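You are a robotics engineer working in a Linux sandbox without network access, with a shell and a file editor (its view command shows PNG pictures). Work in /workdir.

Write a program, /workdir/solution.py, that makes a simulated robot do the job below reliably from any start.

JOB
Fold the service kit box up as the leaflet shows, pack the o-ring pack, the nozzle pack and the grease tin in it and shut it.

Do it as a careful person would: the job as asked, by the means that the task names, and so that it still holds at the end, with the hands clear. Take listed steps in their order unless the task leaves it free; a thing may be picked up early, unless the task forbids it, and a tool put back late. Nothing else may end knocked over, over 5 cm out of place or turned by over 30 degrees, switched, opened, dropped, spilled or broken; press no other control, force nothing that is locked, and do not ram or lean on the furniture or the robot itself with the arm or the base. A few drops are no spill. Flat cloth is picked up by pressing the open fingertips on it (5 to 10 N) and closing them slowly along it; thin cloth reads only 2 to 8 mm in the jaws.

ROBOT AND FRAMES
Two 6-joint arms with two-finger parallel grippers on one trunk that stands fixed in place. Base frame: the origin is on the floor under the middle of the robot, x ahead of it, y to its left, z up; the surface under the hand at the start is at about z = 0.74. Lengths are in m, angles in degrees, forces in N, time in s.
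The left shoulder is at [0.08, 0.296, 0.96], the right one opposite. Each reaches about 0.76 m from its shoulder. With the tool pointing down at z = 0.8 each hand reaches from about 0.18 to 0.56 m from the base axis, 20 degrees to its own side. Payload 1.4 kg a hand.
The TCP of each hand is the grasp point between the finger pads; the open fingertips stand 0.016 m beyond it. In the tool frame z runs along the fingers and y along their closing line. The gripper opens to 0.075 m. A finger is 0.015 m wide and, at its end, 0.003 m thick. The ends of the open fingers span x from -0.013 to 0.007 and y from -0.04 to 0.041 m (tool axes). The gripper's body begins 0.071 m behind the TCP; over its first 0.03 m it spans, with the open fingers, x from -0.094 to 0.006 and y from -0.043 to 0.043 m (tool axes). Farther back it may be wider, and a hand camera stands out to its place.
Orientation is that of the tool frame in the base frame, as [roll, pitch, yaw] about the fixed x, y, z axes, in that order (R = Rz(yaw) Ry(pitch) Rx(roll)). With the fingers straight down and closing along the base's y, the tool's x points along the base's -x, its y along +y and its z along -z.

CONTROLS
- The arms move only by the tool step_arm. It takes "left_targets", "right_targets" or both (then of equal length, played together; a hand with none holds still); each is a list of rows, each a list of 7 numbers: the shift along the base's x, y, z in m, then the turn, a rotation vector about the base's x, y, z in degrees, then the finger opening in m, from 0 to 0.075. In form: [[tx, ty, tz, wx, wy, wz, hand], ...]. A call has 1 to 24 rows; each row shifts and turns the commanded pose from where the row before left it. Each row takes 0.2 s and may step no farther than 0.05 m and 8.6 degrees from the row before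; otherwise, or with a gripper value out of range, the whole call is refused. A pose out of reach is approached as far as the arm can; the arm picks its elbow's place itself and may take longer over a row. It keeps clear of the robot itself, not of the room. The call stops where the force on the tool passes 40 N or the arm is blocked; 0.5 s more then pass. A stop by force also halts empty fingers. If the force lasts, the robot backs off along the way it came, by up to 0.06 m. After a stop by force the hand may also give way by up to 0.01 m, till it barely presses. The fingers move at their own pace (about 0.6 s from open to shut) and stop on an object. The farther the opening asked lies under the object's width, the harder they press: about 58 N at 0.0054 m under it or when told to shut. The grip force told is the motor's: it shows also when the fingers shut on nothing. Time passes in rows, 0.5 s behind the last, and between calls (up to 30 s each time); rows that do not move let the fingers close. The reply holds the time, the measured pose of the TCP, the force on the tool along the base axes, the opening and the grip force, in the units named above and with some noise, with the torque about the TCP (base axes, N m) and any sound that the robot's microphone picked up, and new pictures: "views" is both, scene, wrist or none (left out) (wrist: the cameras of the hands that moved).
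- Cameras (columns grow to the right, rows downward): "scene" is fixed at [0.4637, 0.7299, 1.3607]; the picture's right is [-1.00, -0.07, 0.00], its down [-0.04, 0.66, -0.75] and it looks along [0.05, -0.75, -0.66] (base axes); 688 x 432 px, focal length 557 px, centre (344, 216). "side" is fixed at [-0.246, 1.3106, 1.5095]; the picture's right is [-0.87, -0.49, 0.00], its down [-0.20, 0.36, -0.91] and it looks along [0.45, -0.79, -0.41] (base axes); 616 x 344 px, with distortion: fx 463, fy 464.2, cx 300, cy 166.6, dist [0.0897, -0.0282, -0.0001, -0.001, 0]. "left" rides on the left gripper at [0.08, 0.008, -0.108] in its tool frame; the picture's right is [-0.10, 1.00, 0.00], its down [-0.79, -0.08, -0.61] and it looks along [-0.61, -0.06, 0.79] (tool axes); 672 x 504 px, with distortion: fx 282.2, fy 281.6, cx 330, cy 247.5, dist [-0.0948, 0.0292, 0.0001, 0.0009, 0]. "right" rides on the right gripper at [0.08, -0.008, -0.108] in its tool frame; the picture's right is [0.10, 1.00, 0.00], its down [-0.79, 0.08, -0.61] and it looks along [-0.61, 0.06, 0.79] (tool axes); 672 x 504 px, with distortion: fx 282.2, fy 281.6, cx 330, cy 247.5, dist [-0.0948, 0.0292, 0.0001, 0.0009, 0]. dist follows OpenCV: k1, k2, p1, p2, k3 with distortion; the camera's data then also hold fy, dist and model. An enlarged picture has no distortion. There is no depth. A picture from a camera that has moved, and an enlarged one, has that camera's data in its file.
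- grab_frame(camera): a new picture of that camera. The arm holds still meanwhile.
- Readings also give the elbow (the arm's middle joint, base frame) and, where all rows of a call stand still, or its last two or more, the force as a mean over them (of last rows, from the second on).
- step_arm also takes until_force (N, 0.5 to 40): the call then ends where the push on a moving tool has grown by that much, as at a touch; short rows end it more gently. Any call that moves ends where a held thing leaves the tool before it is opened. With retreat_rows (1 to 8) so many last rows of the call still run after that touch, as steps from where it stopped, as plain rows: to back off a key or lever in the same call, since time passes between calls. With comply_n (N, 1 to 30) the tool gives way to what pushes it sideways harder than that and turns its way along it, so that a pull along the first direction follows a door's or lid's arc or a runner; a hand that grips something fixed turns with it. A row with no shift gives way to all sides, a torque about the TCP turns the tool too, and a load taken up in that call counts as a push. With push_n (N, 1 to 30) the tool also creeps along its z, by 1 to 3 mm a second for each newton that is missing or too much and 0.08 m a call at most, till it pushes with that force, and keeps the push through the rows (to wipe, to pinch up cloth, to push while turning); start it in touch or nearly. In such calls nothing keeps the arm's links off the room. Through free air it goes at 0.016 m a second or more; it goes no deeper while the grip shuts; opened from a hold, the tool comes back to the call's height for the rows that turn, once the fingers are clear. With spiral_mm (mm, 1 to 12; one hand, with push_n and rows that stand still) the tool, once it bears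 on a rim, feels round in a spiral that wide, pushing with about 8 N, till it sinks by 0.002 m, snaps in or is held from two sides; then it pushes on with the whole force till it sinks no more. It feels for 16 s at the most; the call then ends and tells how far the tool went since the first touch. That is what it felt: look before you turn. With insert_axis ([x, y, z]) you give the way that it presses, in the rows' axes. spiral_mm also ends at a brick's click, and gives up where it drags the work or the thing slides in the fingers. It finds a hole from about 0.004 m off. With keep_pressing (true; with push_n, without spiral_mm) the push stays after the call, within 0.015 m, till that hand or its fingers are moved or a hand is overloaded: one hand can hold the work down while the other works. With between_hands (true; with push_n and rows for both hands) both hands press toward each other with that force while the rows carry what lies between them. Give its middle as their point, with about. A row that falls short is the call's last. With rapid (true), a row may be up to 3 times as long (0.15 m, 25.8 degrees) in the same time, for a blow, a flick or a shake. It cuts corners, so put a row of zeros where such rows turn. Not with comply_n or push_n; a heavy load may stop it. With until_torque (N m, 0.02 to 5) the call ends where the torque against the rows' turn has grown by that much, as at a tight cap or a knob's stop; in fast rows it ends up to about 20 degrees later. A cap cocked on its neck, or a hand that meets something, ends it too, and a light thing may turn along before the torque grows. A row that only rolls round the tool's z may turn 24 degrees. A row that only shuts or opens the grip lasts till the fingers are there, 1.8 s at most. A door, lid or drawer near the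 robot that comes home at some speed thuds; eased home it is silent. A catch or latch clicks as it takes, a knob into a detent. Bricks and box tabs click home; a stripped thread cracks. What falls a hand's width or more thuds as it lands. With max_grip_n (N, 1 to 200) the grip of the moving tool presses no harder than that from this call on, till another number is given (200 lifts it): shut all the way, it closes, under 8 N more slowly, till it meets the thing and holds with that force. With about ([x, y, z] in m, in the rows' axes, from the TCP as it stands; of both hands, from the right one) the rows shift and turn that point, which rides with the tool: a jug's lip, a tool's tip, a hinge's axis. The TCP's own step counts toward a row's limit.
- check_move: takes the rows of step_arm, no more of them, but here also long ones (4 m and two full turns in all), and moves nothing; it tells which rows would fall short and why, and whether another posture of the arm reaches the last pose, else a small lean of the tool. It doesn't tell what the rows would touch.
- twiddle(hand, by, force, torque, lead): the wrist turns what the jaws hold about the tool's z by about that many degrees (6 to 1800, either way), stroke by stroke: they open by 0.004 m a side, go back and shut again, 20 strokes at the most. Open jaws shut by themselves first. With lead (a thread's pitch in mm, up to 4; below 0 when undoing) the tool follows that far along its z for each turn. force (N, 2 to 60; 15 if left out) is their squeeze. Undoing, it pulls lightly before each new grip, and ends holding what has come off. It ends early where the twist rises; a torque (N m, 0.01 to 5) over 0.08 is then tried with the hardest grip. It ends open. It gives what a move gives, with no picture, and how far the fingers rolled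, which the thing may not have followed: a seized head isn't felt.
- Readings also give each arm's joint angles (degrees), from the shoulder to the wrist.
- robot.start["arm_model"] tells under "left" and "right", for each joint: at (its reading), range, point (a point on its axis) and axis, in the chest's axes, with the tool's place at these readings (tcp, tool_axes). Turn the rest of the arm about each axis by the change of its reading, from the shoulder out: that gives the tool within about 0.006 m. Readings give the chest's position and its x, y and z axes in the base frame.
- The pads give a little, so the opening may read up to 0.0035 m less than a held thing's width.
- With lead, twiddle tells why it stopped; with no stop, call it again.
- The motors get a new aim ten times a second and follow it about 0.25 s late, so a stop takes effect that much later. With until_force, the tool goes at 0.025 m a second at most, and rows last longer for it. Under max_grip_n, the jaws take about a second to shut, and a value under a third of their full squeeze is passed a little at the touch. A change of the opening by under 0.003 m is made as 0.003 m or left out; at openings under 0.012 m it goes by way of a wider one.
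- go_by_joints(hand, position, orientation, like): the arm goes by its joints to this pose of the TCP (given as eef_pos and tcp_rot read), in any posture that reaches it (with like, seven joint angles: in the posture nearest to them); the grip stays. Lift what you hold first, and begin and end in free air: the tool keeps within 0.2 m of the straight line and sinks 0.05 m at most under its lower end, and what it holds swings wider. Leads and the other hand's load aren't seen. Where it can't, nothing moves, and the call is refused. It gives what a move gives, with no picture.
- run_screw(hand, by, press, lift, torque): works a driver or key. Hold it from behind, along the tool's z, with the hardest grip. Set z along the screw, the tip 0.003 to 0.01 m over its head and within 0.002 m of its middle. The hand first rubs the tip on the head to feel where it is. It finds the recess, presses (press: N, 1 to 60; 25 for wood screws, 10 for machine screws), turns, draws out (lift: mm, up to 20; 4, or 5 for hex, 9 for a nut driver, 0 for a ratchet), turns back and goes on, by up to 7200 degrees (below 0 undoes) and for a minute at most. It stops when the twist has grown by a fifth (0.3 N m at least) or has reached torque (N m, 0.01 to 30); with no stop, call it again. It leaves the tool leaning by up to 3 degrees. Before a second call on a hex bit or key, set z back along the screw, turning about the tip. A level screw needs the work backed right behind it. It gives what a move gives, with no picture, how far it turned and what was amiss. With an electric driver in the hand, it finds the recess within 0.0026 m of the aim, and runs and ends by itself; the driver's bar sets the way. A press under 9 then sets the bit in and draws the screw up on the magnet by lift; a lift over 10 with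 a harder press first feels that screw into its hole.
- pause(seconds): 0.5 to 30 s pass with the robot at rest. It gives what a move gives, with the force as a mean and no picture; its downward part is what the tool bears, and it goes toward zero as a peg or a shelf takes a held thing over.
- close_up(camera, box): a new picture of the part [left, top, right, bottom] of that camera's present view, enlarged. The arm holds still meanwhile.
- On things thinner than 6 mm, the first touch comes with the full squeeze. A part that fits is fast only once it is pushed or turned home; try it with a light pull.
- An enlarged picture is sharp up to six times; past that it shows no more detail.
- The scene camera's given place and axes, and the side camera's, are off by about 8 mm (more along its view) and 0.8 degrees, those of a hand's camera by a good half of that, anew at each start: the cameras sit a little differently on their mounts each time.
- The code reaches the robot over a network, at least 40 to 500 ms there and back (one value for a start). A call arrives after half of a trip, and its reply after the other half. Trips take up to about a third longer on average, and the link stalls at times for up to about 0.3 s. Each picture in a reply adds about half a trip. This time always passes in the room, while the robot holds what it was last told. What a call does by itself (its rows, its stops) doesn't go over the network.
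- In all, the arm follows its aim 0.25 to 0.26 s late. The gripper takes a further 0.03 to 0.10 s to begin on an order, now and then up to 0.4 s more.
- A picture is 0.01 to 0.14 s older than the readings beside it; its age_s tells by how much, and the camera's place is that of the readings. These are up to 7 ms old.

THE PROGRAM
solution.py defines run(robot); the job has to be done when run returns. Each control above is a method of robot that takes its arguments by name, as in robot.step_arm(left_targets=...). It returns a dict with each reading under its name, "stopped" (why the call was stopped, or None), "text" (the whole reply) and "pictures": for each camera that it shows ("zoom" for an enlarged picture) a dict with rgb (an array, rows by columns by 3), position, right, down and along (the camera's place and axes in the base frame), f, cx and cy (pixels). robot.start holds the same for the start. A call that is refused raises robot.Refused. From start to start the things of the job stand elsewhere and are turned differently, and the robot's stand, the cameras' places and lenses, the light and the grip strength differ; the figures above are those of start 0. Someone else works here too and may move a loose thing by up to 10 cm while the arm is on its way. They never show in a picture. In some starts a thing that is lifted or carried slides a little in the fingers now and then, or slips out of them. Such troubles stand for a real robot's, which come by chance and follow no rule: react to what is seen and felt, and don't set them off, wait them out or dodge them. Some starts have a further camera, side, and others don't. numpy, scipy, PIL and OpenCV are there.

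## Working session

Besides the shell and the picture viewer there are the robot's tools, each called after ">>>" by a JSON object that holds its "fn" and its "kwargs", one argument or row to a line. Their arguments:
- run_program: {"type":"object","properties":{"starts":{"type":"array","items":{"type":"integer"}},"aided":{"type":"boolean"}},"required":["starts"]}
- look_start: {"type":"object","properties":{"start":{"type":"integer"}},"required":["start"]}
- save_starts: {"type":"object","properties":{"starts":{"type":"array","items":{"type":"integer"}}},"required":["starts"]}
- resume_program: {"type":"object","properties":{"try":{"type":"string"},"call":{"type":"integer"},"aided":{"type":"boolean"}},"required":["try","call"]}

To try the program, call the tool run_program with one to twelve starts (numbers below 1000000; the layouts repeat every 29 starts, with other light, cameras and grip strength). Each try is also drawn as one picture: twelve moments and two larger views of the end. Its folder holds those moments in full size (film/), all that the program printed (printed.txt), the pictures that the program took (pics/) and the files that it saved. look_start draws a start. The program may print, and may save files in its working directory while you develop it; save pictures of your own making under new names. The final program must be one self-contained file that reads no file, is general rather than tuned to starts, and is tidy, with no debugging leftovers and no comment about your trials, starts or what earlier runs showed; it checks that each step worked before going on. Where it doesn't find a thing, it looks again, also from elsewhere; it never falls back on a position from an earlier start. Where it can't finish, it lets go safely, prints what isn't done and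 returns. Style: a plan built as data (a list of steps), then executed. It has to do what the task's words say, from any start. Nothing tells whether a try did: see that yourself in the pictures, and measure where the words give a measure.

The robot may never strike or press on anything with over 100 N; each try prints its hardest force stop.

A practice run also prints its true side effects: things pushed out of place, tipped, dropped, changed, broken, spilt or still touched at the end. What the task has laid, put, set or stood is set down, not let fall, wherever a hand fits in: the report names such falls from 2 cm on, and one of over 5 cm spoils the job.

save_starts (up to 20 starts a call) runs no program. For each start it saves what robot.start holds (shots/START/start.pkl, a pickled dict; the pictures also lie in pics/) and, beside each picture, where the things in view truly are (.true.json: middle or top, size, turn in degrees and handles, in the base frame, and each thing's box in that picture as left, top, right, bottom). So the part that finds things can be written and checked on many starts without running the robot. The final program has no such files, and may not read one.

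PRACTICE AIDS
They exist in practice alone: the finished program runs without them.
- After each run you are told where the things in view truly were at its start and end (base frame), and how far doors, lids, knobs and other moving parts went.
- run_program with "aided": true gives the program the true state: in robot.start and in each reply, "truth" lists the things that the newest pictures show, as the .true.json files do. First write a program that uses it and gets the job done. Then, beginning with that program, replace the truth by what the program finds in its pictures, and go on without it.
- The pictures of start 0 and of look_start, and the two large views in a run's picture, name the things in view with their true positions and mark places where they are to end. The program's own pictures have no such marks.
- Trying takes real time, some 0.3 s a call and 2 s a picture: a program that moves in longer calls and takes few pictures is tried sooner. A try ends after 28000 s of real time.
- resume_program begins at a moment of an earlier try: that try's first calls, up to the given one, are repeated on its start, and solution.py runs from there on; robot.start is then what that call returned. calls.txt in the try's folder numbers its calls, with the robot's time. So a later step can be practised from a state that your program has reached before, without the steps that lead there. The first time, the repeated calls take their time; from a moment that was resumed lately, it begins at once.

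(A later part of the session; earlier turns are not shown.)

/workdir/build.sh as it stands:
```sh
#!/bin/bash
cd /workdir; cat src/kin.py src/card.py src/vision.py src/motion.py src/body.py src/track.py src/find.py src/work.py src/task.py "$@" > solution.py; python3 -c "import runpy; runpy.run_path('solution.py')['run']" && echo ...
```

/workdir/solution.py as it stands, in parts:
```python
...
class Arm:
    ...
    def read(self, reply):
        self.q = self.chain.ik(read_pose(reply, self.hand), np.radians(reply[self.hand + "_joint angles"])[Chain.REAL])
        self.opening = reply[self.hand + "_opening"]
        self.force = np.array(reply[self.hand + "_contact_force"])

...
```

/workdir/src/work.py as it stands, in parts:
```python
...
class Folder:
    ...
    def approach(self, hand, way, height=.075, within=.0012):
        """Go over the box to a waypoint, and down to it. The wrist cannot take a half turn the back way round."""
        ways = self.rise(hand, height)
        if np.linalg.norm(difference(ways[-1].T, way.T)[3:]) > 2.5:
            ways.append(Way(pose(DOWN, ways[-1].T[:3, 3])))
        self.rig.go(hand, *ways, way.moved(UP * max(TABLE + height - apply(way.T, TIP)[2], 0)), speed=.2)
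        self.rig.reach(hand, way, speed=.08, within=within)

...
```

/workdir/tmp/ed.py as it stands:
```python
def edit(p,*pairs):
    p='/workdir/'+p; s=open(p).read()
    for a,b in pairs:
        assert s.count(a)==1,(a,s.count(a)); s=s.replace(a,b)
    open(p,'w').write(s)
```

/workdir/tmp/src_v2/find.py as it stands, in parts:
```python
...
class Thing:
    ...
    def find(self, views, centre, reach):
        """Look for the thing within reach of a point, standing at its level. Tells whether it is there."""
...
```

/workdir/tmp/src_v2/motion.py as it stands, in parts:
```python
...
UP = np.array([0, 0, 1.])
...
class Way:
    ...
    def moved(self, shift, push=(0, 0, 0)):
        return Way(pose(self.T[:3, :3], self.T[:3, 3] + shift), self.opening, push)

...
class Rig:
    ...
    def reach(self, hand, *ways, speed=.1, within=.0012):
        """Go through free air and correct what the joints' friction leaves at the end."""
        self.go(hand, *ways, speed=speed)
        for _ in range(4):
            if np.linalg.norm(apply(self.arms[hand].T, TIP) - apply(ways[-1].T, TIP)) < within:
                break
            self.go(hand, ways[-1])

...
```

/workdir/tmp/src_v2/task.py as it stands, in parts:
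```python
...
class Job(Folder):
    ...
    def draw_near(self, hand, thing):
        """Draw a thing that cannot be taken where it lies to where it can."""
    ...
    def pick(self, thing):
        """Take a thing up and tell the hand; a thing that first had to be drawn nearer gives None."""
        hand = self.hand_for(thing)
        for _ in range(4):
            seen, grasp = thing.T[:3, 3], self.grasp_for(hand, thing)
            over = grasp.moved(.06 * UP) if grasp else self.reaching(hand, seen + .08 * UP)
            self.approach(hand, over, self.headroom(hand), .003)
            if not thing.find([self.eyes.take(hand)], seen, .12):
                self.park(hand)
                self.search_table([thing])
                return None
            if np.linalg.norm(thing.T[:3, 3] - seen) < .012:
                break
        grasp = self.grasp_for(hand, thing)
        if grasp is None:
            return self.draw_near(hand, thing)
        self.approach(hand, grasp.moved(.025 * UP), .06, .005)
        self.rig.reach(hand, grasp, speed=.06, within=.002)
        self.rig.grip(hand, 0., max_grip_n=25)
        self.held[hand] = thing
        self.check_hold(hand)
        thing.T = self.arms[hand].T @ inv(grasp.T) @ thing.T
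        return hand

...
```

```bash
cd /workdir; grep -n "BOARD" -B2 -A4 src/*.py | head -80; grep -n "def hand_parts" -A22 src/*.py; grep -n "def approach" -A30 src/work.py; ls tmp | head -80; ls runs/126_start2021 | head -30; cat exp/dev.py | head -80
```

```text
src/find.py-3-# ---------------------------------------------------------------- looking
src/find.py-4-
src/find.py:5:BOARD = block((-150, 145), (-450, 450), (780, 830))
src/find.py-6-PARK = {hand: tool_at(leaning(-16 * s, 10), np.array([.28, .24 * s, .955])) for hand, s in SIGN.items()}
src/find.py-7-TABLE_TOP = block(np.arange(340, 640, 15), np.arange(-400, 250, 15), TABLE * 1000)
src/find.py-8-CAMERAS = ("scene", *HANDS)
src/find.py-9-
--
src/find.py-110-            arm.q = arm.chain.ik(view.told @ inv(arm.told_mount), arm.q)
src/find.py-111-        view.T = self.pose_of(camera)
src/find.py:112:        parts = [BOARD, *[part for arm in self.rig.arms.values() for part in arm_parts(arm)]]
src/find.py-113-        view.hidden = silhouette(view, parts, int(view.f[0] * (.025 if camera in HANDS else .012)))
src/find.py-114-        view.tints = self.tints(camera, view)
src/find.py-115-        return view
src/find.py-116-
--
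src/task.py-31-
src/task.py-32-def clear_of_board(way):
src/task.py:33:    x, _, z = np.maximum(apply(way.T, np.vstack(hand_parts(way.opening))) - BOARD.max(0), 0).T
src/task.py-34-    return np.hypot(x, z).min() > .026
src/task.py-35-
src/task.py-36-
src/task.py-37-class Job(Folder):
src/body.py:17:def hand_parts(opening):
src/body.py-18-    """Convex pieces of a hand in its tool frame, each as its corners."""
src/body.py-19-    parts = [block((-94, 7), (-50, 50), (-71, -101)), block((-75, -13), (-31, 31), (-101, -190)),
src/body.py-20-             block((-14, 90), (-16, 16), (-112, -128)), block((76, 108), (-24, 24), (-108, -138))]
src/body.py-21-    for s in (1, -1):
src/body.py-22-        y = s * opening * 500
src/body.py-23-        sections = [block((x, 7), (y, y + s * thick), z) for z, x, thick in FINGER_SECTIONS]
src/body.py-24-        parts += [np.vstack(pair) for pair in zip(sections, sections[1:])]
src/body.py-25-        parts.append(block((-94, 8), (y - s * 3, y + s * 23), (-50, -71)))
src/body.py-26-    return parts
src/body.py-27-
src/body.py-28-
src/body.py-29-def beside_hand(way, points):
src/body.py-30-    """The least distance of points from a hand that comes along its fingers to a waypoint."""
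src/body.py-31-    x, y, z = apply(inv(way.T), points).T * 1000
src/body.py-32-    levels, flares, thicks = np.array([*FINGER_SECTIONS, (-60, -94, 23)])[::-1].T
src/body.py-33-    wide = np.maximum(way.opening * 500 + np.interp(z, levels, thicks), 50 * (z < -65))
src/body.py-34-    gaps = np.max([np.interp(z, levels, flares) - x, x - np.where(z < -100, 108, 8), np.abs(y) - wide], 0)
src/body.py-35-    return gaps[z < 15].min(initial=100) / 1000
src/body.py-36-
src/body.py-37-
src/body.py-38-def arm_parts(arm):
src/body.py-39-    """Convex pieces of a whole arm in the base frame."""
40:    def approach(self, hand, way, height=.075, within=.0012):
41-        """Go over the box to a waypoint, and down to it. The wrist cannot take a half turn the back way round."""
42-        ways = self.rise(hand, height)
43-        if np.linalg.norm(difference(ways[-1].T, way.T)[3:]) > 2.5:
44-            ways.append(Way(pose(DOWN, ways[-1].T[:3, 3])))
45-        self.rig.go(hand, *ways, way.moved(UP * max(TABLE + height - apply(way.T, TIP)[2], 0)), speed=.2)
46-        self.rig.reach(hand, way, speed=.08, within=within)
47-
48-    def park(self, *hands):
49-        """Take hands up and aside to where their cameras see the box, with the fingers shut."""
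50-        hands = [hand for hand in hands if np.linalg.norm(difference(self.arms[hand].T, PARK[hand])) > .02]
51-        if hands:
52-            over = {hand: self.rise(hand, .11) for hand in hands}
53-            self.rig.move({hand: [*over[hand], Way(PARK[hand], 0.)] for hand in hands}, .2)
54-        for hand in hands:
55-            if not self.arms[hand].aim_known:
56-                self.rig.reset(hand, Way(PARK[hand]).moved(np.array([.01, 0, -.015])).T)
57-                self.rig.go(hand, Way(PARK[hand], 0.))
58-
59-    def hold(self, hand, x, y, lean=30, force=18, opening=.07):
60-        """Pin the card to the table with both fingertips, one behind the other."""
61-        R = leaning(-SIGN[hand] * lean, 0, -SIGN[hand] * 90)
62-        touch = 3 + 6.5 * sind(lean)
63-        self.approach(hand, self.way(R, (x, y, touch + 9), opening), within=.002)
64-        self.rig.go(hand, self.way(R, (x, y, touch - 2), opening),
65-                    self.way(R, (x, y, touch), opening, push=-force * UP), speed=.02)
66-
67-    def pin(self, hand, x, y, lean=25, force=18, top=3):
68-        """Pin the card to the table with the shut fingers."""
69-        R = leaning(-SIGN[hand] * lean, 5)
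70-        self.approach(hand, self.way(R, (x, y, top + 10), 0.), within=.002)
_all.py
a.png
an1.py
an2.py
an3.py
b.png
b1.py
b2.py
b3.py
ba.pkl
ba.py
ba2.pkl
ba2.py
c1.py
cal.py
d1.txt
d2.txt
d4.py
d5.py
d6.py
dry.py
dry2.py
dry3.py
dry4.py
e1.py
e2.py
e3.py
e4.py
e5.py
ed.py
ends113.png
env.py
ex.sh
f1.py
f1018.png
f2.py
fake.py
final_v1.py
final_v2.py
fm.py
fr.py
g1.py
g2.py
g3.py
g4.py
g5.py
g6.py
g7.py
geom.py
jumps.py
k1.py
k2.py
lay.py
lay2.py
lay3.py
lc.sh
leaflet.png
lg.sh
lib.py
ll.sh
m.png
m1.png
m1.py
mont.py
o0.txt
o5.txt
p1.py
pairs.pkl
plot.py
r1.pkl
rect.png
rect.py
s.png
sl.sh
src_052
src_v2
survey.png
survey.py
t1.py
t2.py
calls.txt
ck_0.pkl
ck_1.pkl
ck_2.pkl
ck_3.pkl
film
film.png
log.txt
look_0045.jpg
look_0045.pkl
look_0070.jpg
look_0070.pkl
look_0090.jpg
look_0090.pkl
look_0105.jpg
look_0105.pkl
look_0120.jpg
look_0120.pkl
look_0135.jpg
look_0135.pkl
look_0153.jpg
look_0153.pkl
look_0168.jpg
look_0168.pkl
look_0184.jpg
look_0184.pkl
look_0199.jpg
look_0199.pkl
look_0214.jpg
look_0214.pkl

import pickle, os, time, traceback
np.set_printoptions(precision=1,suppress=True,linewidth=200)
def truth_angles(truth):
    out={}
    for t in truth:
        if 'now' in t and t['name'].startswith('service kit box '):
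            n=t['name'][16:].replace('lid wing','wing')
            out[n if n in HINGES else 'tuck' if ('flap' in n or 'tuck' in n) else n]=t['now']
    return out
def truth_box(truth):
    T={t['name']:t for t in truth}; A=[];B=[]
    ref={'':(0,0),' left front ear':(-94.3,109),' right front ear':(-94.3,-109),' left side':(0,109.2),' right side':(0,-109.2),' inner wall':(-143.1,0),' front wall':(-91.9,0),' wall top':(-117.7,0),' back wall':(91.9,0),' left back ear':(91.1,109),' right back ear':(91.1,-109),' lid':(178.3,0),' left lid wing':(181.1,98.8),' right lid wing':(181.1,-98.8)}
    for k,p in ref.items():
        if 'service kit box'+k in T: A.append(complex(*p)/1000); B.append(complex(*T['service kit box'+k]['centre'][:2]))
    A,B=np.array(A),np.array(B); r=((B-B.mean())*np.conj(A-A.mean())).sum(); r/=abs(r); c=B.mean()-r*A.mean()
    return pose(rz(np.degrees(np.angle(r))),[c.real,c.imag,.74])
def overlay(view,box,name=None):
    im=np.ascontiguousarray(view.rgb[...,::-1]); k,P,u,n=visible_edges(view,box); ok=agreement([view],box)
    im[view.hidden>0]=im[view.hidden>0]//2+np.uint8([60,0,0])
    for p,o in zip(u,ok): cv2.circle(im,(int(p[0]*16),int(p[1]*16)),16,(0,200,0) if o else (0,0,255),-1,cv2.LINE_AA,4)
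    if name: cv2.imwrite(name,im)
    return im
def abbr(k): return ''.join(w[0] for w in k.split()).upper()
def short(a): return ' '.join(abbr(k)+f'={v:.0f}' for k,v in a.items() if abs(v)>2.5)
COST={}
import builtins
def print(*a,echo=False):
    with open('log.txt','a') as f: builtins.print(*a,file=f)
    if echo or str(a[0]).startswith(('FAILED','end call')): builtins.print(*a)
class Count:
    def __init__(s,robot,n=0): s.robot=robot; s.n=n; s.start=robot.start; s.Refused=robot.Refused; s.truth={}; s.fresh={}; s.t=0; s.note(robot.start)
    def note(s,r):
        s.t=r.get('time_s',s.t)
        if r.get('truth') and r.get('pictures'):
            s.truth|={t['name']:t for t in r['truth']}; s.fresh|={t['name']:t for t in r['truth']}
    def __getattr__(s,k):
        f=getattr(s.robot,k)
        def g(**kw):
            s.n+=1; t=time.time(); r=f(**kw); s.note(r); c=COST.setdefault(k,[0,0]); c[0]+=1; c[1]+=time.time()-t
            extra=[l[:200] for l in r['text'].split('\n') if not l.startswith(('time','left_','right_','chest','left joints','right joints')) and 'times; it has' not in l and l.strip() and l!='taken' and not l.startswith('stops so far')]
            if extra: print('  call',s.n,extra)
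            return r
        return g
def register_module():
    import sys,types
    m=types.ModuleType(__name__); m.__dict__.update(globals()); sys.modules[__name__]=m
def lean_view(v):
    v=copy.copy(v); v.rgb=cv2.imencode('.png',v.rgb)[1]; v.hidden=cv2.imencode('.png',v.hidden)[1]; v.white=None; v.tints=None; return v
def full_view(v,table=None):
    v=copy.copy(v); v.rgb=cv2.imdecode(v.rgb,1); v.hidden=cv2.imdecode(v.hidden,0); v.white=whiteness(v.rgb); return v
def save(name,job):
    register_module(); r=job.rig.robot; job.rig.robot=None; rep=job.rig.reply; job.rig.reply=None
    for t in job.tips.values():
        for v,_,_ in t: v.tints=v.white=v.rgb=v.hidden=None
    pickle.dump((r.n,job),open(f'ck_{name}.pkl','wb')); job.rig.robot=r; job.rig.reply=rep
class U(pickle.Unpickler):
    def find_class(s,m,n): return globals()[n] if n in globals() and not m.startswith(('numpy','scipy','builtins')) else super().find_class(m,n)
def load(path,robot):
    n,job=U(open('/workdir/runs/'+path,'rb')).load(); job.rig.robot=Count(robot,n); job.rig.reply=robot.start
    if not hasattr(job,'latched'):
        job.latched=('wall top','inner wall') if job.locked() else (); job.trust=1.
        for t in job.things: t.packed=t.T is not None and job.locked() and np.linalg.norm(t.T[:3,3]-job.box.T[:3,3])<.07
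    return job
def resumed(robot):
    if FROM: return FROM,int(FROM.split('_')[-1][:-4])
    """(checkpoint path, step) whose call time matches the start"""
    import glob
    found=[]
    for d in sorted(glob.glob('/workdir/runs/0[6-9]*')+glob.glob('/workdir/runs/1*'))[::-1]:
        if not os.path.exists(d+'/calls.txt'): continue
        for l in open(d+'/calls.txt'):
            w=l.split()
            if len(w)>2 and w[0].isdigit() and abs(float(w[1])-robot.start['time_s'])<6:
                for p in glob.glob(d+'/ck_*.pkl'):
                    n,job=U(open(p,'rb')).load()
                    if n==int(w[0]) and max(np.abs(a.chain.fk(a.q)[:3,3]-robot.start[h+'_eef_pos']).max() for h,a in job.arms.items())<.0015: found.append((p[14:],int(p.split('_')[-1][:-4])))
        if found: return min(found,key=lambda f:f[1])
def load_of(arm):
    qa=arm.chain.ik(arm.aim,arm.q); J=arm.chain.jacobian(arm.q)[1]
```

```bash
cd /workdir; grep -h "would meet the robot" runs/1[0-2][0-9]_start*/log.txt runs/9*_start*/log.txt 2>/dev/null | cut -c1-200 | sed 's/call [0-9]*//' | sort | uniq -c | sort -rn | head -20; grep -l "would meet the robot" runs/*/log.txt
```

```text
      4    ["right hand out of reach, approached as far as the arm can: row 3 (row 3: the arm would meet the robot's body; short by 0.006 m and 0.0 degrees)"]
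      2    ["right hand out of reach, approached as far as the arm can: row 3 (row 3: the arm would meet the robot's body; short by 0.007 m and 0.0 degrees)"]
      2    ["right hand out of reach, approached as far as the arm can: row 3 (row 3: the arm would meet the robot's body; short by 0.005 m and 0.0 degrees)"]
      2    ["right hand out of reach, approached as far as the arm can: row 2 (row 2: the arm would meet the robot's body; short by 0.007 m and 0.0 degrees)"]
      2    ["left hand out of reach, approached as far as the arm can: row 4 (row 4: the arm would meet the robot's body; short by 0.006 m and 0.0 degrees)"]
      2    ["left hand out of reach, approached as far as the arm can: row 4 (row 4: the arm would meet the robot's body; short by 0.005 m and 0.0 degrees)"]
      2    ["left hand out of reach, approached as far as the arm can: row 4 (row 4: the arm would meet the robot's body; short by 0.004 m and 0.0 degrees)"]
      2    ["left hand out of reach, approached as far as the arm can: row 2 (row 2: the arm would meet the robot's body; short by 0.003 m and 0.0 degrees)"]
      2    ["left hand out of reach, approached as far as the arm can: row 1 (row 1: the arm would meet the robot's body; short by 0.013 m and 1.0 degrees)"]
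      2    ["left hand out of reach, approached as far as the arm can: row 1 (row 1: the arm would meet the robot's body; short by 0.009 m and 3.0 degrees)"]
      1    ["right hand out of reach, approached as far as the arm can: row 3 (row 3: the arm would meet the robot's body; short by 0.011 m and 0.0 degrees)"]
      1    ["right hand out of reach, approached as far as the arm can: row 3 (row 3: the arm would meet the robot's body; short by 0.009 m and 0.0 degrees)"]
      1    ["right hand out of reach, approached as far as the arm can: row 3 (row 3: the arm would meet the robot's body; short by 0.008 m and 0.0 degrees)"]
      1    ["right hand out of reach, approached as far as the arm can: row 2 (row 2: the arm would meet the robot's body; short by 0.008 m and 0.0 degrees)"]
      1    ["right hand out of reach, approached as far as the arm can: row 1 (row 1: the arm would meet the robot's body; short by 0.012 m and 2.0 degrees)"]
      1    ["right hand out of reach, approached as far as the arm can: row 1 (row 1: the arm would meet the robot's body; short by 0.01 m and 2.0 degrees)"]
      1    ["left hand out of reach, approached as far as the arm can: row 4 (row 4: the arm would meet the robot's body; short by 0.007 m and 1.0 degrees)"]
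      1    ["left hand out of reach, approached as far as the arm can: row 4 (row 4: the arm would meet the robot's body; short by 0.007 m and 0.0 degrees)"]
      1    ["left hand out of reach, approached as far as the arm can: row 1 (row 1: the arm would meet the robot's body; short by 0.024 m and 4.0 degrees)"]
      1    ["left hand out of reach, approached as far as the arm can: row 1 (row 1: the arm would meet the robot's body; short by 0.014 m and 2.0 degrees)"]
runs/061_start4/log.txt
runs/088_start1/log.txt
runs/088_start17/log.txt
runs/088_start3/log.txt
runs/088_start4/log.txt
runs/105_start39/log.txt
runs/111_start51/log.txt
runs/126_start2021/log.txt
```

```bash
cd /workdir; grep -n "class Thing" -A22 src/*.py; cat exp/y7.py | head -40; sed -n 80,140p exp/dev.py | cut -c1-200
```

```text
src/find.py:29:class Thing:
src/find.py-30-    """A thing to pack: its size, its colour, its place in the box, and where it was last seen."""
src/find.py-31-
src/find.py-32-    def __init__(self, name, size, colour, berth):
src/find.py-33-        self.name, self.size, self.colour, self.berth = name, np.divide(size, 1000), colour, berth
src/find.py-34-        self.round = size[0] == size[1]
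src/find.py-35-        self.T = None
src/find.py-36-        self.aside = np.zeros(3)
src/find.py-37-        self.packed = False
src/find.py-38-
src/find.py-39-    def outside(self, points):
src/find.py-40-        """How far points, given in the thing's own frame, lie outside its outline."""
src/find.py-41-        if self.round:
src/find.py-42-            return np.linalg.norm(points[..., :2], axis=-1) - self.size[0] / 2
src/find.py-43-        return (np.abs(points[..., :2]) - self.size[:2] / 2).max(-1)
src/find.py-44-
src/find.py-45-    def corners(self, margin=0):
src/find.py-46-        x, y, z = self.size * 1000
src/find.py-47-        return apply(self.T, block((-x / 2 - margin, x / 2 + margin), (-y / 2 - margin, y / 2 + margin), (0, z)))
src/find.py-48-
src/find.py-49-    def find(self, views, centre, reach):
src/find.py-50-        """Look for the thing within reach of a point, standing at its level. Tells whether it is there."""
src/find.py-51-        tints = []
SHUTS=[0]
_shut=Job.shut; _bear=Job.bear_on_back; OFF=[0]
def bear(job):
    go=job.rig.go; log=[]
    def g(h,*w,**k):
        go(h,*w,**k)
        if k.get('speed')==.03: _,y,z=job.tip('right',-1); log.append(f'{y+OFF[0]:.0f},{z:.0f}')
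    job.rig.go=g
    try: _bear(job)
    finally: del job.rig.go; print('  bear',' '.join(log),f's{job.setback:.1f}')
Job.bear_on_back=bear
def shut(job):
    a=job.arms['right']; base=a.base.copy(); SHUTS[0]+=1
    OFF[0]=0 if SHUTS[0]>1 else -6 if int(abs(job.rig.robot.start['left_eef_pos'][0])*1e4)%4==0 else 5.5
    print('  shut',SHUTS[0],'off',OFF[0])
    a.base=pose(None,(0,-OFF[0]/1000,0))@base
    try: _shut(job)
    finally: a.base=base
Job.shut=shut
    qa=arm.chain.ik(arm.aim,arm.q); J=arm.chain.jacobian(arm.q)[1]
    tau=(qa-arm.q-arm.lead(arm.q,arm.side))*arm.STIFFNESS; w=1/(arm.FRICTION*arm.STIFFNESS)
    return np.linalg.lstsq(J[:3].T*w[:,None],tau*w,rcond=None)[0]
def true_place(job):
    T=job.rig.robot.truth; b=T.get('service kit box')
    if not b: return None
    ax=[T[k]['axis'] for k in T if k.endswith(('front wall','back wall')) and k in job.rig.robot.fresh]
    yaw=np.degrees(np.arctan2(-ax[0][0],ax[0][1])) if ax and not b.get('tilt') else b['yaw']+90
    return np.array(b['centre']),(yaw-yaw_of(job.box.T)+90)%180-90,b.get('tilt')
def report(job,tag):
    r=job.rig.robot; b=job.box
    out=f'{tag} t{r.t:.0f} trust{share(getattr(b,"hits",np.zeros(0))):.2f} box{b.T[:2,3]*1000} {yaw_of(b.T):.1f} {short(b.angles)}'
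    p=true_place(job)
    if p:
        ta=truth_angles(r.fresh.values())
        out+=f' || off{(p[0]-b.T[:3,3])[:2]*1000} {p[1]:.1f}'+(f' tilt{p[2]}' if p[2] else '')+' true: '+' '.join(f'{abbr(k)}={v:.0f}' for k,v in ta.items() if abs(v-b.angles[k])>2.5)
        for t in job.things:
            if t.T is not None and t.name in r.fresh:
                c=r.fresh[t.name]; e=(np.array(c['centre'])-t.T[:3,3])[:2]*1000-(p[0]-b.T[:3,3])[:2]*1000; y=0 if t.round else (c['yaw']-yaw_of(t.T)+90)%180-90
                if np.abs(e).max()>3.5 or abs(y)>4 or c.get('tilt'): out+=f' !{t.name[:3]}{e} {y:.0f} tilt{c.get("tilt")}'
    print(out)
def say(job,tag,h=None,finger=0,cam='scene'):
    r=job.rig.robot; r.fresh={}; r.grab_frame(camera=cam); out='    '+tag
    if h:
        a=job.arms[h]; out+=f' {job.tip(h,finger)} F{job.frame[:3,:3].T@load_of(a)} o{a.opening*1000:.1f}'
    p=true_place(job); print(out,short(truth_angles(r.fresh.values())),f'box{(p[0]-job.box.T[:3,3])*1000} {p[1]:.0f} t{p[2]}' if p else '')
_follow=follow_card; _look=Job.look; _survey=Job.survey; _find=Thing.find
LOOKS=[]
def follow_card(views,box,before,creases):
    global VIEWS
    LOOKS.append(([lean_view(v) for v in views],copy.deepcopy(box),dict(before),dict(creases))); VIEWS=views; return _follow(views,box,before,creases)
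def look(job,creases={}):
    r=job.rig.robot; r.fresh={}; LOOKS.clear(); t=time.process_time()
    try: _look(job,creases); views=VIEWS
    finally:
        register_module(); pickle.dump((LOOKS[:],list(r.fresh.values()),job.things,job.eyes.table),open(f'look_{r.n:04d}.pkl','wb'))
    cv2.imwrite(f'look_{r.n:04d}.jpg',np.hstack([cv2.resize(overlay(v,job.box),(600,int(600*v.size[1]/v.size[0])))[:376] for v in views]))
    report(job,f'  look{r.n}{"x"+str(len(LOOKS)) if len(LOOKS)>1 else ""} cpu{time.process_time()-t:.1f}'); return views
def survey(job,*a):
    try: _survey(job,*a)
    finally: print('  survey',[len(v) for v in job.looks.values()],[len(v) for v in job.tips.values()],getattr(job,'misfits',np.zeros(0))*1000)
    report(job,'  surveyed')
def find(t,views,centre,reach):
    ok=_find(t,views,centre,reach)
    if len(views)==1 or reach>.2: print(f'    {t.name}',t.T[:3,3]*1000 if ok else None,f'{yaw_of(t.T):.0f}' if ok else '')
    return ok
_hold=Job.check_hold
def check_hold(job,hand):
    t=job.held[hand]; r=job.rig.robot; r.fresh={}; r.grab_frame(camera=hand); c=r.fresh.get(t.name); a=job.arms[hand]; p=true_place(job)
    if c: print(f'    held {t.name[:3]} o{a.opening*1000:.1f} at',(np.array(c['centre'])-apply(a.T,TIP)-(p[0]-job.box.T[:3,3] if p else 0))*1000,f'yaw{(c["yaw"]-yaw_of(a.T)+90)%180-90:.0f} tilt{c.get(
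    _hold(job,hand)
Job.check_hold=check_hold; Job.look=look; Job.survey=survey; Thing.find=find
_first=first_to_do
def first_to_do(step):
    s=_first(step)
    if s is not step and not any(n is s or not n.done() for n in s.needs): print('  >',s.name)
    return s
UNTIL=FROM=None
MOVES=[]; _move=Rig.move; _grip=Rig.grip; GRIPS=[]
def rec_move(rig,paths,*a,**k):
    import sys
```

```bash
cd /workdir/tmp; python - <<'E'
from ed import edit
import os
os.chdir('/workdir')
edit('src/find.py',("        self.packed = False\n","        self.balks = 0\n        self.packed = False\n"))
edit('src/task.py',('''        """Take a thing up and tell the hand; a thing that first had to be drawn nearer gives None."""
''','''        """Take a thing up and tell the hand. Where the hand cannot get down to it, draw it elsewhere and give None."""
'''),('''        if grasp is None:
            return self.draw_near(hand, thing)
        self.approach(hand, grasp.moved(.025 * UP), .06, .005)
        self.rig.reach(hand, grasp, speed=.06, within=.002)
''','''        if grasp is None or thing.balks > 1:
            thing.balks = 0
            return self.draw_near(hand, thing)
        thing.balks += 1
        self.approach(hand, grasp.moved(.025 * UP), .06, .005)
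        self.rig.reach(hand, grasp, speed=.06, within=.002)
        thing.balks = 0
'''))
E
cd /workdir; sed -n 140,200p exp/dev.py | cut -c1-200; printf 'Thing.balks=0\nUNTIL=5\n' > exp/y8.py; ./build.sh exp/dev.py exp/y8.py
```

```text
    import sys
    b={h:(rig.arms[h].q.copy(),rig.arms[h].side.copy()) for h in paths}; _move(rig,paths,*a,**k)
    f=sys._getframe(1); names=[]
    while f and len(names)<5: names.append(f.f_code.co_name); f=f.f_back
    for h in paths:
        m=rig.arms[h]; qa=m.chain.ik(m.aim,m.q); w=paths[h][-1]
        MOVES.append(dict(n=getattr(rig.robot,'n',0),hand=h,names=names,q=m.q.copy(),qa=qa,side=m.side.copy(),q0=b[h][0],side0=b[h][1],lead=m.lead(m.q,m.side),load=m.shoulder_load(m.q),push=m.push.cop
def rec_grip(rig,h,o,**k):
    import sys
    _grip(rig,h,o,**k); GRIPS.append((getattr(rig.robot,'n',0),sys._getframe(1).f_code.co_name,sys._getframe(2).f_code.co_name,o,rig.arms[h].opening))
Rig.move=rec_move; Rig.grip=rec_grip
def run(robot):
    t0=time.time()
    if robot.start['time_s']>1: path,first=resumed(robot); job=load(path,robot); print('resumed',path,echo=True)
    else: job=Job(Count(robot)); first=0
    steps=plan(job)
    for k,step in list(enumerate(steps))[first:UNTIL]:
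        save(k,job)
        if not step.done(): print(f'[{k}] {step.name} call {job.rig.robot.n} real{time.time()-t0:.0f}')
        try: carry_out(job,step)
        except job.rig.troubles as e: print('FAILED',step.name,e); break
    else: save(k+1,job); print('end call',job.rig.robot.n,f'real{time.time()-t0:.0f}')
    pickle.dump((MOVES,GRIPS),open('moves.pkl','wb')); job.withdraw(); print('cost',{k:(n,round(t)) for k,(n,t) in COST.items()})
def snap(job,tag,cam='scene',hand=None,size=.05):
    r=job.rig.robot
    if hand: pts=apply(job.arms[hand].T,TIP)+block(*[(-1000,1000)]*3)*size
    else: pts=extent(job.box,size)
    v=job.eyes.take(cam,pts); cv2.imwrite(f's_{r.n:04d}_{tag}.jpg',v.rgb[...,::-1]); return v
built
```

>>> {"fn": "resume_program", "kwargs": {
  "try": "126_start2021",
  "call": 45,
  "aided": true
}}

```text
start 2021: the program ran to its end; ended at 342 s after 177 calls; force stops 0; side effects: none; picture: runs/127_start2021/film.png
truly, at the start (base frame, m): service kit box middle [0.434, -0.012, 0.741], turned -97.0 degrees; o-ring pack middle [0.373, 0.281, 0.749], turned 22.0 degrees; service kit box inside top [0.436, -0.012, 0.743], turned -97.0 degrees; nozzle pack middle [0.27, -0.226, 0.749], turned -7.0 degrees; grease tin middle [0.395, -0.269, 0.749], turned 94.0 degrees; service kit box left front ear middle [0.354, 0.108, 0.741], turned to -0.0 degrees (shut 90.0, open 0.0); service kit box right front ear middle [0.327, -0.109, 0.741], turned to -0.0 degrees (shut 90.0, open 0.0); service kit box right side middle [0.421, -0.12, 0.741], turned to 0.0 degrees (shut 90.0, open 0.0); service kit box inner wall middle [0.292, 0.006, 0.741], turned to 0.0 degrees (shut 90.0, open 0.0); service kit box wall top middle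 [0.317, 0.002, 0.741], turned to -0.0 degrees (shut 90.0, open 0.0); service kit box front wall middle [0.343, -0.001, 0.741], turned to -0.0 degrees (shut 90.0, open 0.0); service kit box left side middle [0.448, 0.096, 0.741], turned to 0.0 degrees (shut 90.0, open 0.0); service kit box right back ear middle [0.511, -0.131, 0.741], turned to 0.0 degrees (shut 90.0, open 0.0); service kit box left back ear middle [0.538, 0.085, 0.741], turned to 0.0 degrees (shut 90.0, open 0.0); service kit box back wall middle [0.525, -0.023, 0.741], turned to -0.0 degrees (shut 90.0, open 0.0); service kit box right lid wing middle [0.602, -0.132, 0.741], turned to 0.0 degrees (shut 90.0, open 0.0)
truly, at the end (base frame, m): service kit box middle [0.378, -0.004, 0.742], turned -93.0 degrees; o-ring pack middle [0.532, 0.256, 0.749], turned -1.0 degrees; service kit box inside top [0.379, -0.004, 0.743], turned -93.0 degrees; nozzle pack middle [0.367, -0.332, 0.749], turned -2.0 degrees; grease tin middle [0.523, -0.282, 0.749], turned 49.0 degrees; service kit box right front ear middle [0.278, -0.108, 0.745], turned to 0.2 degrees (shut 90.0, open 0.0); service kit box left front ear middle [0.289, 0.109, 0.742], turned to 0.0 degrees (shut 90.0, open 0.0); service kit box right side middle [0.373, -0.113, 0.745], turned to 8.7 degrees (shut 90.0, open 0.0); service kit box left side middle [0.383, 0.105, 0.742], turned to 1.3 degrees (shut 90.0, open 0.0); service kit box right back ear middle [0.464, -0.117, 0.745], turned to 0.5 degrees (shut 90.0, open 0.0); service kit box left back ear middle [0.474, 0.1, 0.742], turned to 0.2 degrees (shut 90.0, open 0.0); service kit box front wall middle [0.286, 0.0, 0.742], turned to 0.1 degrees (shut 90.0, open 0.0); service kit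 box wall top middle [0.26, 0.001, 0.742], turned to -0.0 degrees (shut 90.0, open 0.0); adjusting knob middle [0.455, -0.52, 0.853], turned -90.0 degrees; service kit box inner wall middle [0.235, 0.003, 0.742], turned to -0.0 degrees (shut 90.0, open 0.0); service kit box right lid wing middle [0.554, -0.112, 0.742], turned to 1.4 degrees (shut 90.0, open 0.0)
truly, parts that move: service kit box left front ear turns from 90 (shut) to 0 (open) degrees: -0 at the start, -0.1 to 0.1 on the way, 0 at the end; service kit box right front ear turns from 90 (shut) to 0 (open) degrees: -0 at the start, -0 to 0.2 on the way, 0.2 at the end; service kit box right side turns from 90 (shut) to 0 (open) degrees: 0 at the start, -0.1 to 25.5 on the way, 8.7 at the end; service kit box inner wall turns from 90 (shut) to 0 (open) degrees: 0 at the start, 0 to 0 on the way, -0 at the end; service kit box wall top turns from 90 (shut) to 0 (open) degrees: -0 at the start, -0 to -0 on the way, -0 at the end; service kit box front wall turns from 90 (shut) to 0 (open) degrees: -0 at the start, -0 to 0.1 on the way, 0.1 at the end; service kit box left side turns from 90 (shut) to 0 (open) degrees: 0 at the start, 0 to 4.2 on the way, 1.3 at the end; service kit box right back ear turns from 90 (shut) to 0 (open) degrees: 0 at the start, 0 to 0.5 on the way, 0.5 at the end
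resumed 126_start2021/ck_3.pkl
end call 221 real176
```

```bash
cd /workdir; ls -d runs/127*; cut -c1-200 runs/127*/log.txt
```

```text
runs/127_start2021
resumed 126_start2021/ck_3.pkl
[3] calibrate close to the blank call 45 real0
  > make room for folding
    o-ring pack [367. 283. 740.] 22
    held o-r o43.5 at [-2.3 -2.5  3.6] yaw-1 tilt0
    held o-r o43.5 at [-3.6 -0.3  1.5] yaw-1 tilt0
  look71 cpu0.8 t98 trust1.00 box[371.5   1. ] -3.4  || off[ 9.5 -0. ] 0.5 true: 
  > make room for folding
    nozzle pack [ 229. -318.  740.] -3
    nozzle pack [ 228. -318.  740.] -3
  call 80 ["right hand out of reach, approached as far as the arm can: row 3 (row 3: the arm would meet the robot's body; short by 0.006 m and 0.0 degrees)"]
Trouble while trying to make room for folding: a hand fell short of its way
  look89 cpu0.8 t121 trust1.00 box[371.4   0.8] -3.4  || off[9.6 0.2] 0.5 true: 
  > make room for folding
    nozzle pack [ 229. -317.  740.] -2
  call 95 ["right hand out of reach, approached as far as the arm can: row 3 (row 3: the arm would meet the robot's body; short by 0.007 m and 0.0 degrees)"]
Trouble while trying to make room for folding: a hand fell short of its way
  look104 cpu0.7 t140 trust1.00 box[371.4   0.8] -3.4  || off[9.6 0.2] 0.5 true: 
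  > make room for folding
    nozzle pack [ 229. -318.  740.] -3
  look120 cpu0.9 t166 trust1.00 box[371.1   1.4] -3.4  || off[ 9.9 -0.4] 0.5 true: 
  > make room for folding
    grease tin [ 383. -270.  740.] 0
    held gre o45.2 at [ 1.9 -1.4  0.8] yaw49 tilt0
    held gre o45.2 at [-2.4  2.5  1.4] yaw49 tilt1
  look143 cpu0.8 t197 trust1.00 box[371.3   1.1] -3.4  || off[ 9.7 -0.1] 0.5 true: 
  survey [12, 12] [1, 1] []
  surveyed t253 trust1.00 box[369.    0.7] -3.6  || off[12.   0.3] 0.8 true:  !o-r[-4.   0.7] -1 tilt0
  look185 cpu0.8 t253 trust1.00 box[369.    0.6] -3.6  || off[12.   0.4] 0.8 true: 
[4] lift the right side call 185 real123
  look221 cpu1.4 t338 trust1.00 box[365.5  -4.8] -3.3 RS=9 || off[12.5  0.8] 0.4 true:  !o-r[-3.5  1.2] 0 tilt0
end call 221 real176
cost {'step_arm': (120, 119), 'grab_frame': (28, 21), 'close_up': (24, 15), 'go_by_joints': (2, 1), 'pause': (3, 7)}
```

```bash
cd /workdir; ./build.sh; cp solution.py tmp/final_v3.py; wc -l solution.py; awk 'length>130' solution.py | wc -l; grep -n "open(\|pickle\|truth\|imwrite\|print(" solution.py; python -m pyflakes solution.py 2>&1 | head; python -c "import ast;ast.parse(open('solution.py').read())"; diff tmp/final_v2.py solution.py
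```

```text
built
2108 solution.py
0
2079:        print(f"Trouble while trying to {name}: {trouble}")
2105:        print("The box is folded, packed and shut.")
2108:        print(f"Giving up: {trouble}. Not done: " + "; ".join(step.name for step in steps))
python3.13: No module named pyflakes
924a925
>         self.balks = 0
1121a1123
>         self.setback = 0
1567c1569,1570
<         return self.way(R, apply(F, (.19, 0, 0)) * 1000, np.interp(back, (35, 70), (.03, .071)), 1, force)
---
>         point = apply(F, (.19 - self.setback / 1000, 0, 0)) * 1000
>         return self.way(R, point, np.interp(back, (35, 70), (.03, .071)), 1, force)
1570c1573,1576
<         """Push the back wall upright and the lid down till its wings are in, and hold it there."""
---
>         """Push the back wall upright and the lid down till its wings are in.
> 
>         A lid whose crease is already bent lets the wall lean back, so the hand keeps farther behind.
>         """
1571a1578
>         self.setback = np.interp(lid, (10, 40), (0, 12))
1582,1584c1589,1606
<         self.rig.go("right", self.on_lid(60, 90, 2, 0), self.on_lid(60, 90, 0, -2, 15), speed=.03)
<         if self.lid_angle() > 72:
<             raise Trouble("the lid has gone down ahead of the tuck")
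---
> 
>     def bear_on_back(self):
>         """Hold the tray down and its back wall upright with the outer fingertip on that wall's top.
> 
>         In front of the crease the fingertip would lever the lid shut, and behind the wall it sinks.
>         So it feels its way forward till it bears.
>         """
>         def bears(*ways):
>             self.rig.go("right", *ways, speed=.03)
>             return self.tip("right", -1)[2] > 41
> 
>         for _ in range(10):
>             if bears(self.on_lid(60, 90, 2, 0), self.on_lid(60, 90, 0, -2, 5)) and bears(self.on_lid(60, 90, 0, -2, 15)):
>                 self.setback = min(self.setback, max(-66 - self.tip("right", -1)[1], 0))
>                 return
>             self.setback -= 1.5
>             self.rig.follow("right", [self.on_lid(58, 90, 2.8)], .05, .002, (3, 3, 3))
>         raise Trouble("the fingertip finds no hold on the back wall")
1626a1649
>         self.bear_on_back()
1877c1900
<         """Take a thing up and tell the hand; a thing that first had to be drawn nearer gives None."""
---
>         """Take a thing up and tell the hand. Where the hand cannot get down to it, draw it elsewhere and give None."""
1890c1913,1914
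<         if grasp is None:
---
>         if grasp is None or thing.balks > 1:
>             thing.balks = 0
1891a1916
>         thing.balks += 1
1893a1919
>         thing.balks = 0
```

>>> {"fn": "run_program", "kwargs": {
  "starts": [1024,1025,1026,1027,1028,1029,1030,1031,1032,1033,1034,1035]
}}

```text
start 1024: the program ran to its end; ended at 1782 s after 810 calls; force stops 0; side effects: none; picture: runs/128_start1024/film.png
truly, at the start (base frame, m): service kit box middle [0.454, 0.074, 0.741], turned -61.0 degrees; o-ring pack middle [0.39, 0.275, 0.749], turned 121.0 degrees; service kit box inside top [0.455, 0.075, 0.743], turned -61.0 degrees; nozzle pack middle [0.442, -0.241, 0.749], turned -100.0 degrees; grease tin middle [0.608, -0.087, 0.749], turned -153.0 degrees; service kit box left front ear middle [0.319, 0.124, 0.741], turned to -0.0 degrees (shut 90.0, open 0.0); service kit box inner wall middle [0.329, 0.005, 0.741], turned to 0.0 degrees (shut 90.0, open 0.0); service kit box left side middle [0.401, 0.17, 0.741], turned to 0.0 degrees (shut 90.0, open 0.0); service kit box wall top middle [0.351, 0.017, 0.741], turned to -0.0 degrees (shut 90.0, open 0.0); service kit box front wall middle [0.374, 0.03, 0.741], turned to -0.0 degrees (shut 90.0, open 0.0); service kit box right front ear middle [0.424, -0.067, 0.741], turned to -0.0 degrees (shut 90.0, open 0.0); service kit box left back ear middle [0.481, 0.213, 0.741], turned to 0.0 degrees (shut 90.0, open 0.0); service kit box back wall middle [0.534, 0.118, 0.741], turned to -0.0 degrees (shut 90.0, open 0.0); service kit box right side middle [0.507, -0.022, 0.741], turned to 0.0 degrees (shut 90.0, open 0.0); service kit box left lid wing middle [0.565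, 0.248, 0.741], turned to 0.0 degrees (shut 90.0, open 0.0); service kit box right back ear middle [0.586, 0.022, 0.741], turned to 0.0 degrees (shut 90.0, open 0.0)
truly, at the end (base frame, m): service kit box middle [0.367, 0.038, 0.741], turned -178.0 degrees; o-ring pack middle [0.394, 0.063, 0.752], turned -179.0 degrees; service kit box inside top [0.367, 0.036, 0.743], turned -178.0 degrees; nozzle pack middle [0.393, 0.009, 0.752], turned -178.0 degrees; grease tin middle [0.323, 0.033, 0.752], turned -152.0 degrees; service kit box wall top middle [0.364, 0.104, 0.787], turned to 86.1 degrees (shut 90.0, open 0.0); service kit box right front ear middle [0.306, 0.102, 0.764], turned to 89.6 degrees (shut 90.0, open 0.0); service kit box front wall middle [0.364, 0.107, 0.764], turned to 89.4 degrees (shut 90.0, open 0.0); service kit box inner wall middle [0.365, 0.1, 0.765], turned to 93.0 degrees (shut 90.0, open 0.0); service kit box lid flap middle [0.365, 0.096, 0.764], turned to 84.9 degrees (shut 90.0, open 0.0); adjusting knob middle [0.505, -0.52, 0.853], turned -90.0 degrees; service kit box left front ear middle [0.422, 0.106, 0.764], turned to 89.6 degrees (shut 90.0, open 0.0); service kit box right back ear middle [0.307, -0.03, 0.764], turned to 90.1 degrees (shut 90.0, open 0.0); service kit box right side middle [0.28, 0.035, 0.764], turned to 89.6 degrees (shut 90.0, open 0.0); service kit box right lid wing middle [0.284, 0.03, 0.767], turned to 87.9 degrees (shut 90.0, open 0.0); service kit box lid middle [0.367, 0.031, 0.784], turned to 94.7 degrees (shut 90.0, open 0.0)
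truly, parts that move: service kit box left front ear turns from 90 (shut) to 0 (open) degrees: -0 at the start, -7.3 to 156.1 on the way, 89.6 at the end; service kit box inner wall turns from 90 (shut) to 0 (open) degrees: 0 at the start, -0.5 to 111.2 on the way, 93 at the end; service kit box left side turns from 90 (shut) to 0 (open) degrees: 0 at the start, -0.1 to 139.7 on the way, 89 at the end; service kit box wall top turns from 90 (shut) to 0 (open) degrees: -0 at the start, -0.9 to 109.9 on the way, 86.1 at the end; service kit box front wall turns from 90 (shut) to 0 (open) degrees: -0 at the start, -0.6 to 90.6 on the way, 89.4 at the end; service kit box right front ear turns from 90 (shut) to 0 (open) degrees: -0 at the start, -7.4 to 157.6 on the way, 89.6 at the end; service kit box left back ear turns from 90 (shut) to 0 (open) degrees: 0 at the start, -7.6 to 150.9 on the way, 90 at the end; service kit box back wall turns from 90 (shut) to 0 (open) degrees: -0 at the start, -0.9 to 90.7 on the way, 87.4 at the end
The box is folded, packed and shut.

start 1025: the program ran to its end; ended at 1632 s after 816 calls; force stops 0; side effects: none; picture: runs/128_start1025/film.png
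truly, at the start (base frame, m): service kit box middle [0.311, 0.046, 0.741], turned -85.0 degrees; o-ring pack middle [0.32, 0.302, 0.749], turned 101.0 degrees; service kit box inside top [0.313, 0.046, 0.743], turned -85.0 degrees; nozzle pack middle [0.584, -0.092, 0.749], turned -125.0 degrees; grease tin middle [0.448, -0.156, 0.749], turned -160.0 degrees; adjusting knob middle [0.405, -0.47, 0.853], turned -90.0 degrees; service kit box left back ear middle [0.392, 0.163, 0.741], turned to 0.0 degrees (shut 90.0, open 0.0); service kit box left side middle [0.301, 0.155, 0.741], turned to 0.0 degrees (shut 90.0, open 0.0); new piston middle [0.445, -0.605, 0.79], turned -90.0 degrees; scrap dish middle [0.285, -0.62, 0.752], turned -90.0 degrees; service kit box left lid wing middle [0.483, 0.161, 0.741], turned to 0.0 degrees (shut 90.0, open 0.0); service kit box back wall middle [0.403, 0.054, 0.741], turned to -0.0 degrees (shut 90.0, open 0.0); service kit box left front ear middle [0.208, 0.146, 0.741], turned to -0.0 degrees (shut 90.0, open 0.0); service kit box lid middle [0.489, 0.062, 0.741], turned to -0.0 degrees (shut 90.0, open 0.0); service kit box front wall middle [0.22, 0.037, 0.741], turned to -0.0 degrees (shut 90.0, open 0.0); service kit box wall top middle [0.194, 0.035, 0.741], turned to -0.0 degrees (shut 90.0, open 0.0)
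truly, at the end (base frame, m): service kit box middle [0.355, 0.023, 0.741], turned 179.0 degrees; o-ring pack middle [0.381, 0.047, 0.752], turned 179.0 degrees; service kit box inside top [0.355, 0.021, 0.743], turned 179.0 degrees; nozzle pack middle [0.381, -0.007, 0.752], turned 179.0 degrees; grease tin middle [0.302, 0.018, 0.752], turned -160.0 degrees; service kit box wall top middle [0.356, 0.089, 0.787], turned to 89.3 degrees (shut 90.0, open 0.0); service kit box right front ear middle [0.298, 0.09, 0.764], turned to 89.6 degrees (shut 90.0, open 0.0); service kit box front wall middle [0.356, 0.092, 0.764], turned to 89.3 degrees (shut 90.0, open 0.0); service kit box lid flap middle [0.356, 0.08, 0.769], turned to 86.9 degrees (shut 90.0, open 0.0); service kit box inner wall middle [0.356, 0.085, 0.764], turned to 89.8 degrees (shut 90.0, open 0.0); adjusting knob middle [0.405, -0.47, 0.853], turned -90.0 degrees; service kit box left front ear middle [0.414, 0.088, 0.764], turned to 89.6 degrees (shut 90.0, open 0.0); service kit box right lid wing middle [0.272, 0.02, 0.77], turned to 87.7 degrees (shut 90.0, open 0.0); service kit box right side middle [0.268, 0.024, 0.764], turned to 89.5 degrees (shut 90.0, open 0.0); service kit box right back ear middle [0.292, -0.042, 0.764], turned to 89.3 degrees (shut 90.0, open 0.0); service kit box lid middle [0.355, 0.016, 0.787], turned to 92.5 degrees (shut 90.0, open 0.0)
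truly, parts that move: service kit box left back ear turns from 90 (shut) to 0 (open) degrees: 0 at the start, -6 to 152.2 on the way, 89.3 at the end; service kit box left side turns from 90 (shut) to 0 (open) degrees: 0 at the start, 0 to 138.6 on the way, 89.1 at the end; service kit box left lid wing turns from 90 (shut) to 0 (open) degrees: 0 at the start, 0 to 148.1 on the way, 87.6 at the end; service kit box back wall turns from 90 (shut) to 0 (open) degrees: -0 at the start, -0.9 to 90.8 on the way, 87.1 at the end; service kit box left front ear turns from 90 (shut) to 0 (open) degrees: -0 at the start, -5.8 to 157.7 on the way, 89.6 at the end; service kit box lid turns from 90 (shut) to 0 (open) degrees: -0 at the start, -0.9 to 92.5 on the way, 92.5 at the end; service kit box front wall turns from 90 (shut) to 0 (open) degrees: -0 at the start, -0.1 to 90.7 on the way, 89.3 at the end; service kit box wall top turns from 90 (shut) to 0 (open) degrees: -0 at the start, -0 to 109.8 on the way, 89.3 at the end
Trouble while trying to pack the nozzle pack: the nozzle pack is not held properly
The box is folded, packed and shut.

start 1026: the program ran to its end; ended at 1679 s after 802 calls; force stops 0; side effects: none; picture: runs/128_start1026/film.png
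truly, at the start (base frame, m): service kit box middle [0.384, 0.015, 0.741], turned -78.0 degrees; o-ring pack middle [0.487, 0.205, 0.749], turned 115.0 degrees; service kit box inside top [0.386, 0.016, 0.743], turned -78.0 degrees; nozzle pack middle [0.46, -0.183, 0.749], turned -159.0 degrees; grease tin middle [0.614, -0.177, 0.749], turned 109.0 degrees; service kit box right front ear middle [0.314, -0.111, 0.741], turned to -0.0 degrees (shut 90.0, open 0.0); service kit box left side middle [0.362, 0.122, 0.741], turned to 0.0 degrees (shut 90.0, open 0.0); service kit box left front ear middle [0.269, 0.102, 0.741], turned to -0.0 degrees (shut 90.0, open 0.0); service kit box right side middle [0.407, -0.092, 0.741], turned to 0.0 degrees (shut 90.0, open 0.0); service kit box front wall middle [0.294, -0.004, 0.741], turned to -0.0 degrees (shut 90.0, open 0.0); service kit box wall top middle [0.269, -0.009, 0.741], turned to -0.0 degrees (shut 90.0, open 0.0); service kit box inner wall middle [0.244, -0.014, 0.741], turned to 0.0 degrees (shut 90.0, open 0.0); service kit box left back ear middle [0.451, 0.141, 0.741], turned to 0.0 degrees (shut 90.0, open 0.0); service kit box back wall middle [0.474, 0.034, 0.741], turned to -0.0 degrees (shut 90.0, open 0.0); service kit box right back ear middle [0.496, -0.073, 0.741], turned to 0.0 degrees (shut 90.0, open 0.0); service kit box left lid wing middle [0.541, 0.149, 0.741], turned to 0.0 degrees (shut 90.0, open 0.0)
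truly, at the end (base frame, m): service kit box middle [0.366, 0.029, 0.741], turned -179.0 degrees; o-ring pack middle [0.399, 0.054, 0.752], turned -180.0 degrees; service kit box inside top [0.366, 0.027, 0.743], turned -179.0 degrees; nozzle pack middle [0.393, 0.001, 0.752], turned -180.0 degrees; grease tin middle [0.315, 0.026, 0.752], turned 111.0 degrees; service kit box wall top middle [0.366, 0.095, 0.787], turned to 86.3 degrees (shut 90.0, open 0.0); service kit box right front ear middle [0.307, 0.094, 0.764], turned to 89.6 degrees (shut 90.0, open 0.0); service kit box front wall middle [0.366, 0.098, 0.764], turned to 89.4 degrees (shut 90.0, open 0.0); service kit box inner wall middle [0.366, 0.091, 0.765], turned to 92.8 degrees (shut 90.0, open 0.0); service kit box lid flap middle [0.366, 0.087, 0.762], turned to 86.9 degrees (shut 90.0, open 0.0); adjusting knob middle [0.455, -0.57, 0.853], turned -90.0 degrees; service kit box left front ear middle [0.424, 0.095, 0.764], turned to 89.6 degrees (shut 90.0, open 0.0); folded work t-shirt middle [0.429, 0.553, 0.769], turned -89.0 degrees; service kit box right back ear middle [0.306, -0.038, 0.764], turned to 89.5 degrees (shut 90.0, open 0.0); service kit box right side middle [0.28, 0.028, 0.764], turned to 89.5 degrees (shut 90.0, open 0.0); service kit box right lid wing middle [0.284, 0.025, 0.766], turned to 88.0 degrees (shut 90.0, open 0.0)
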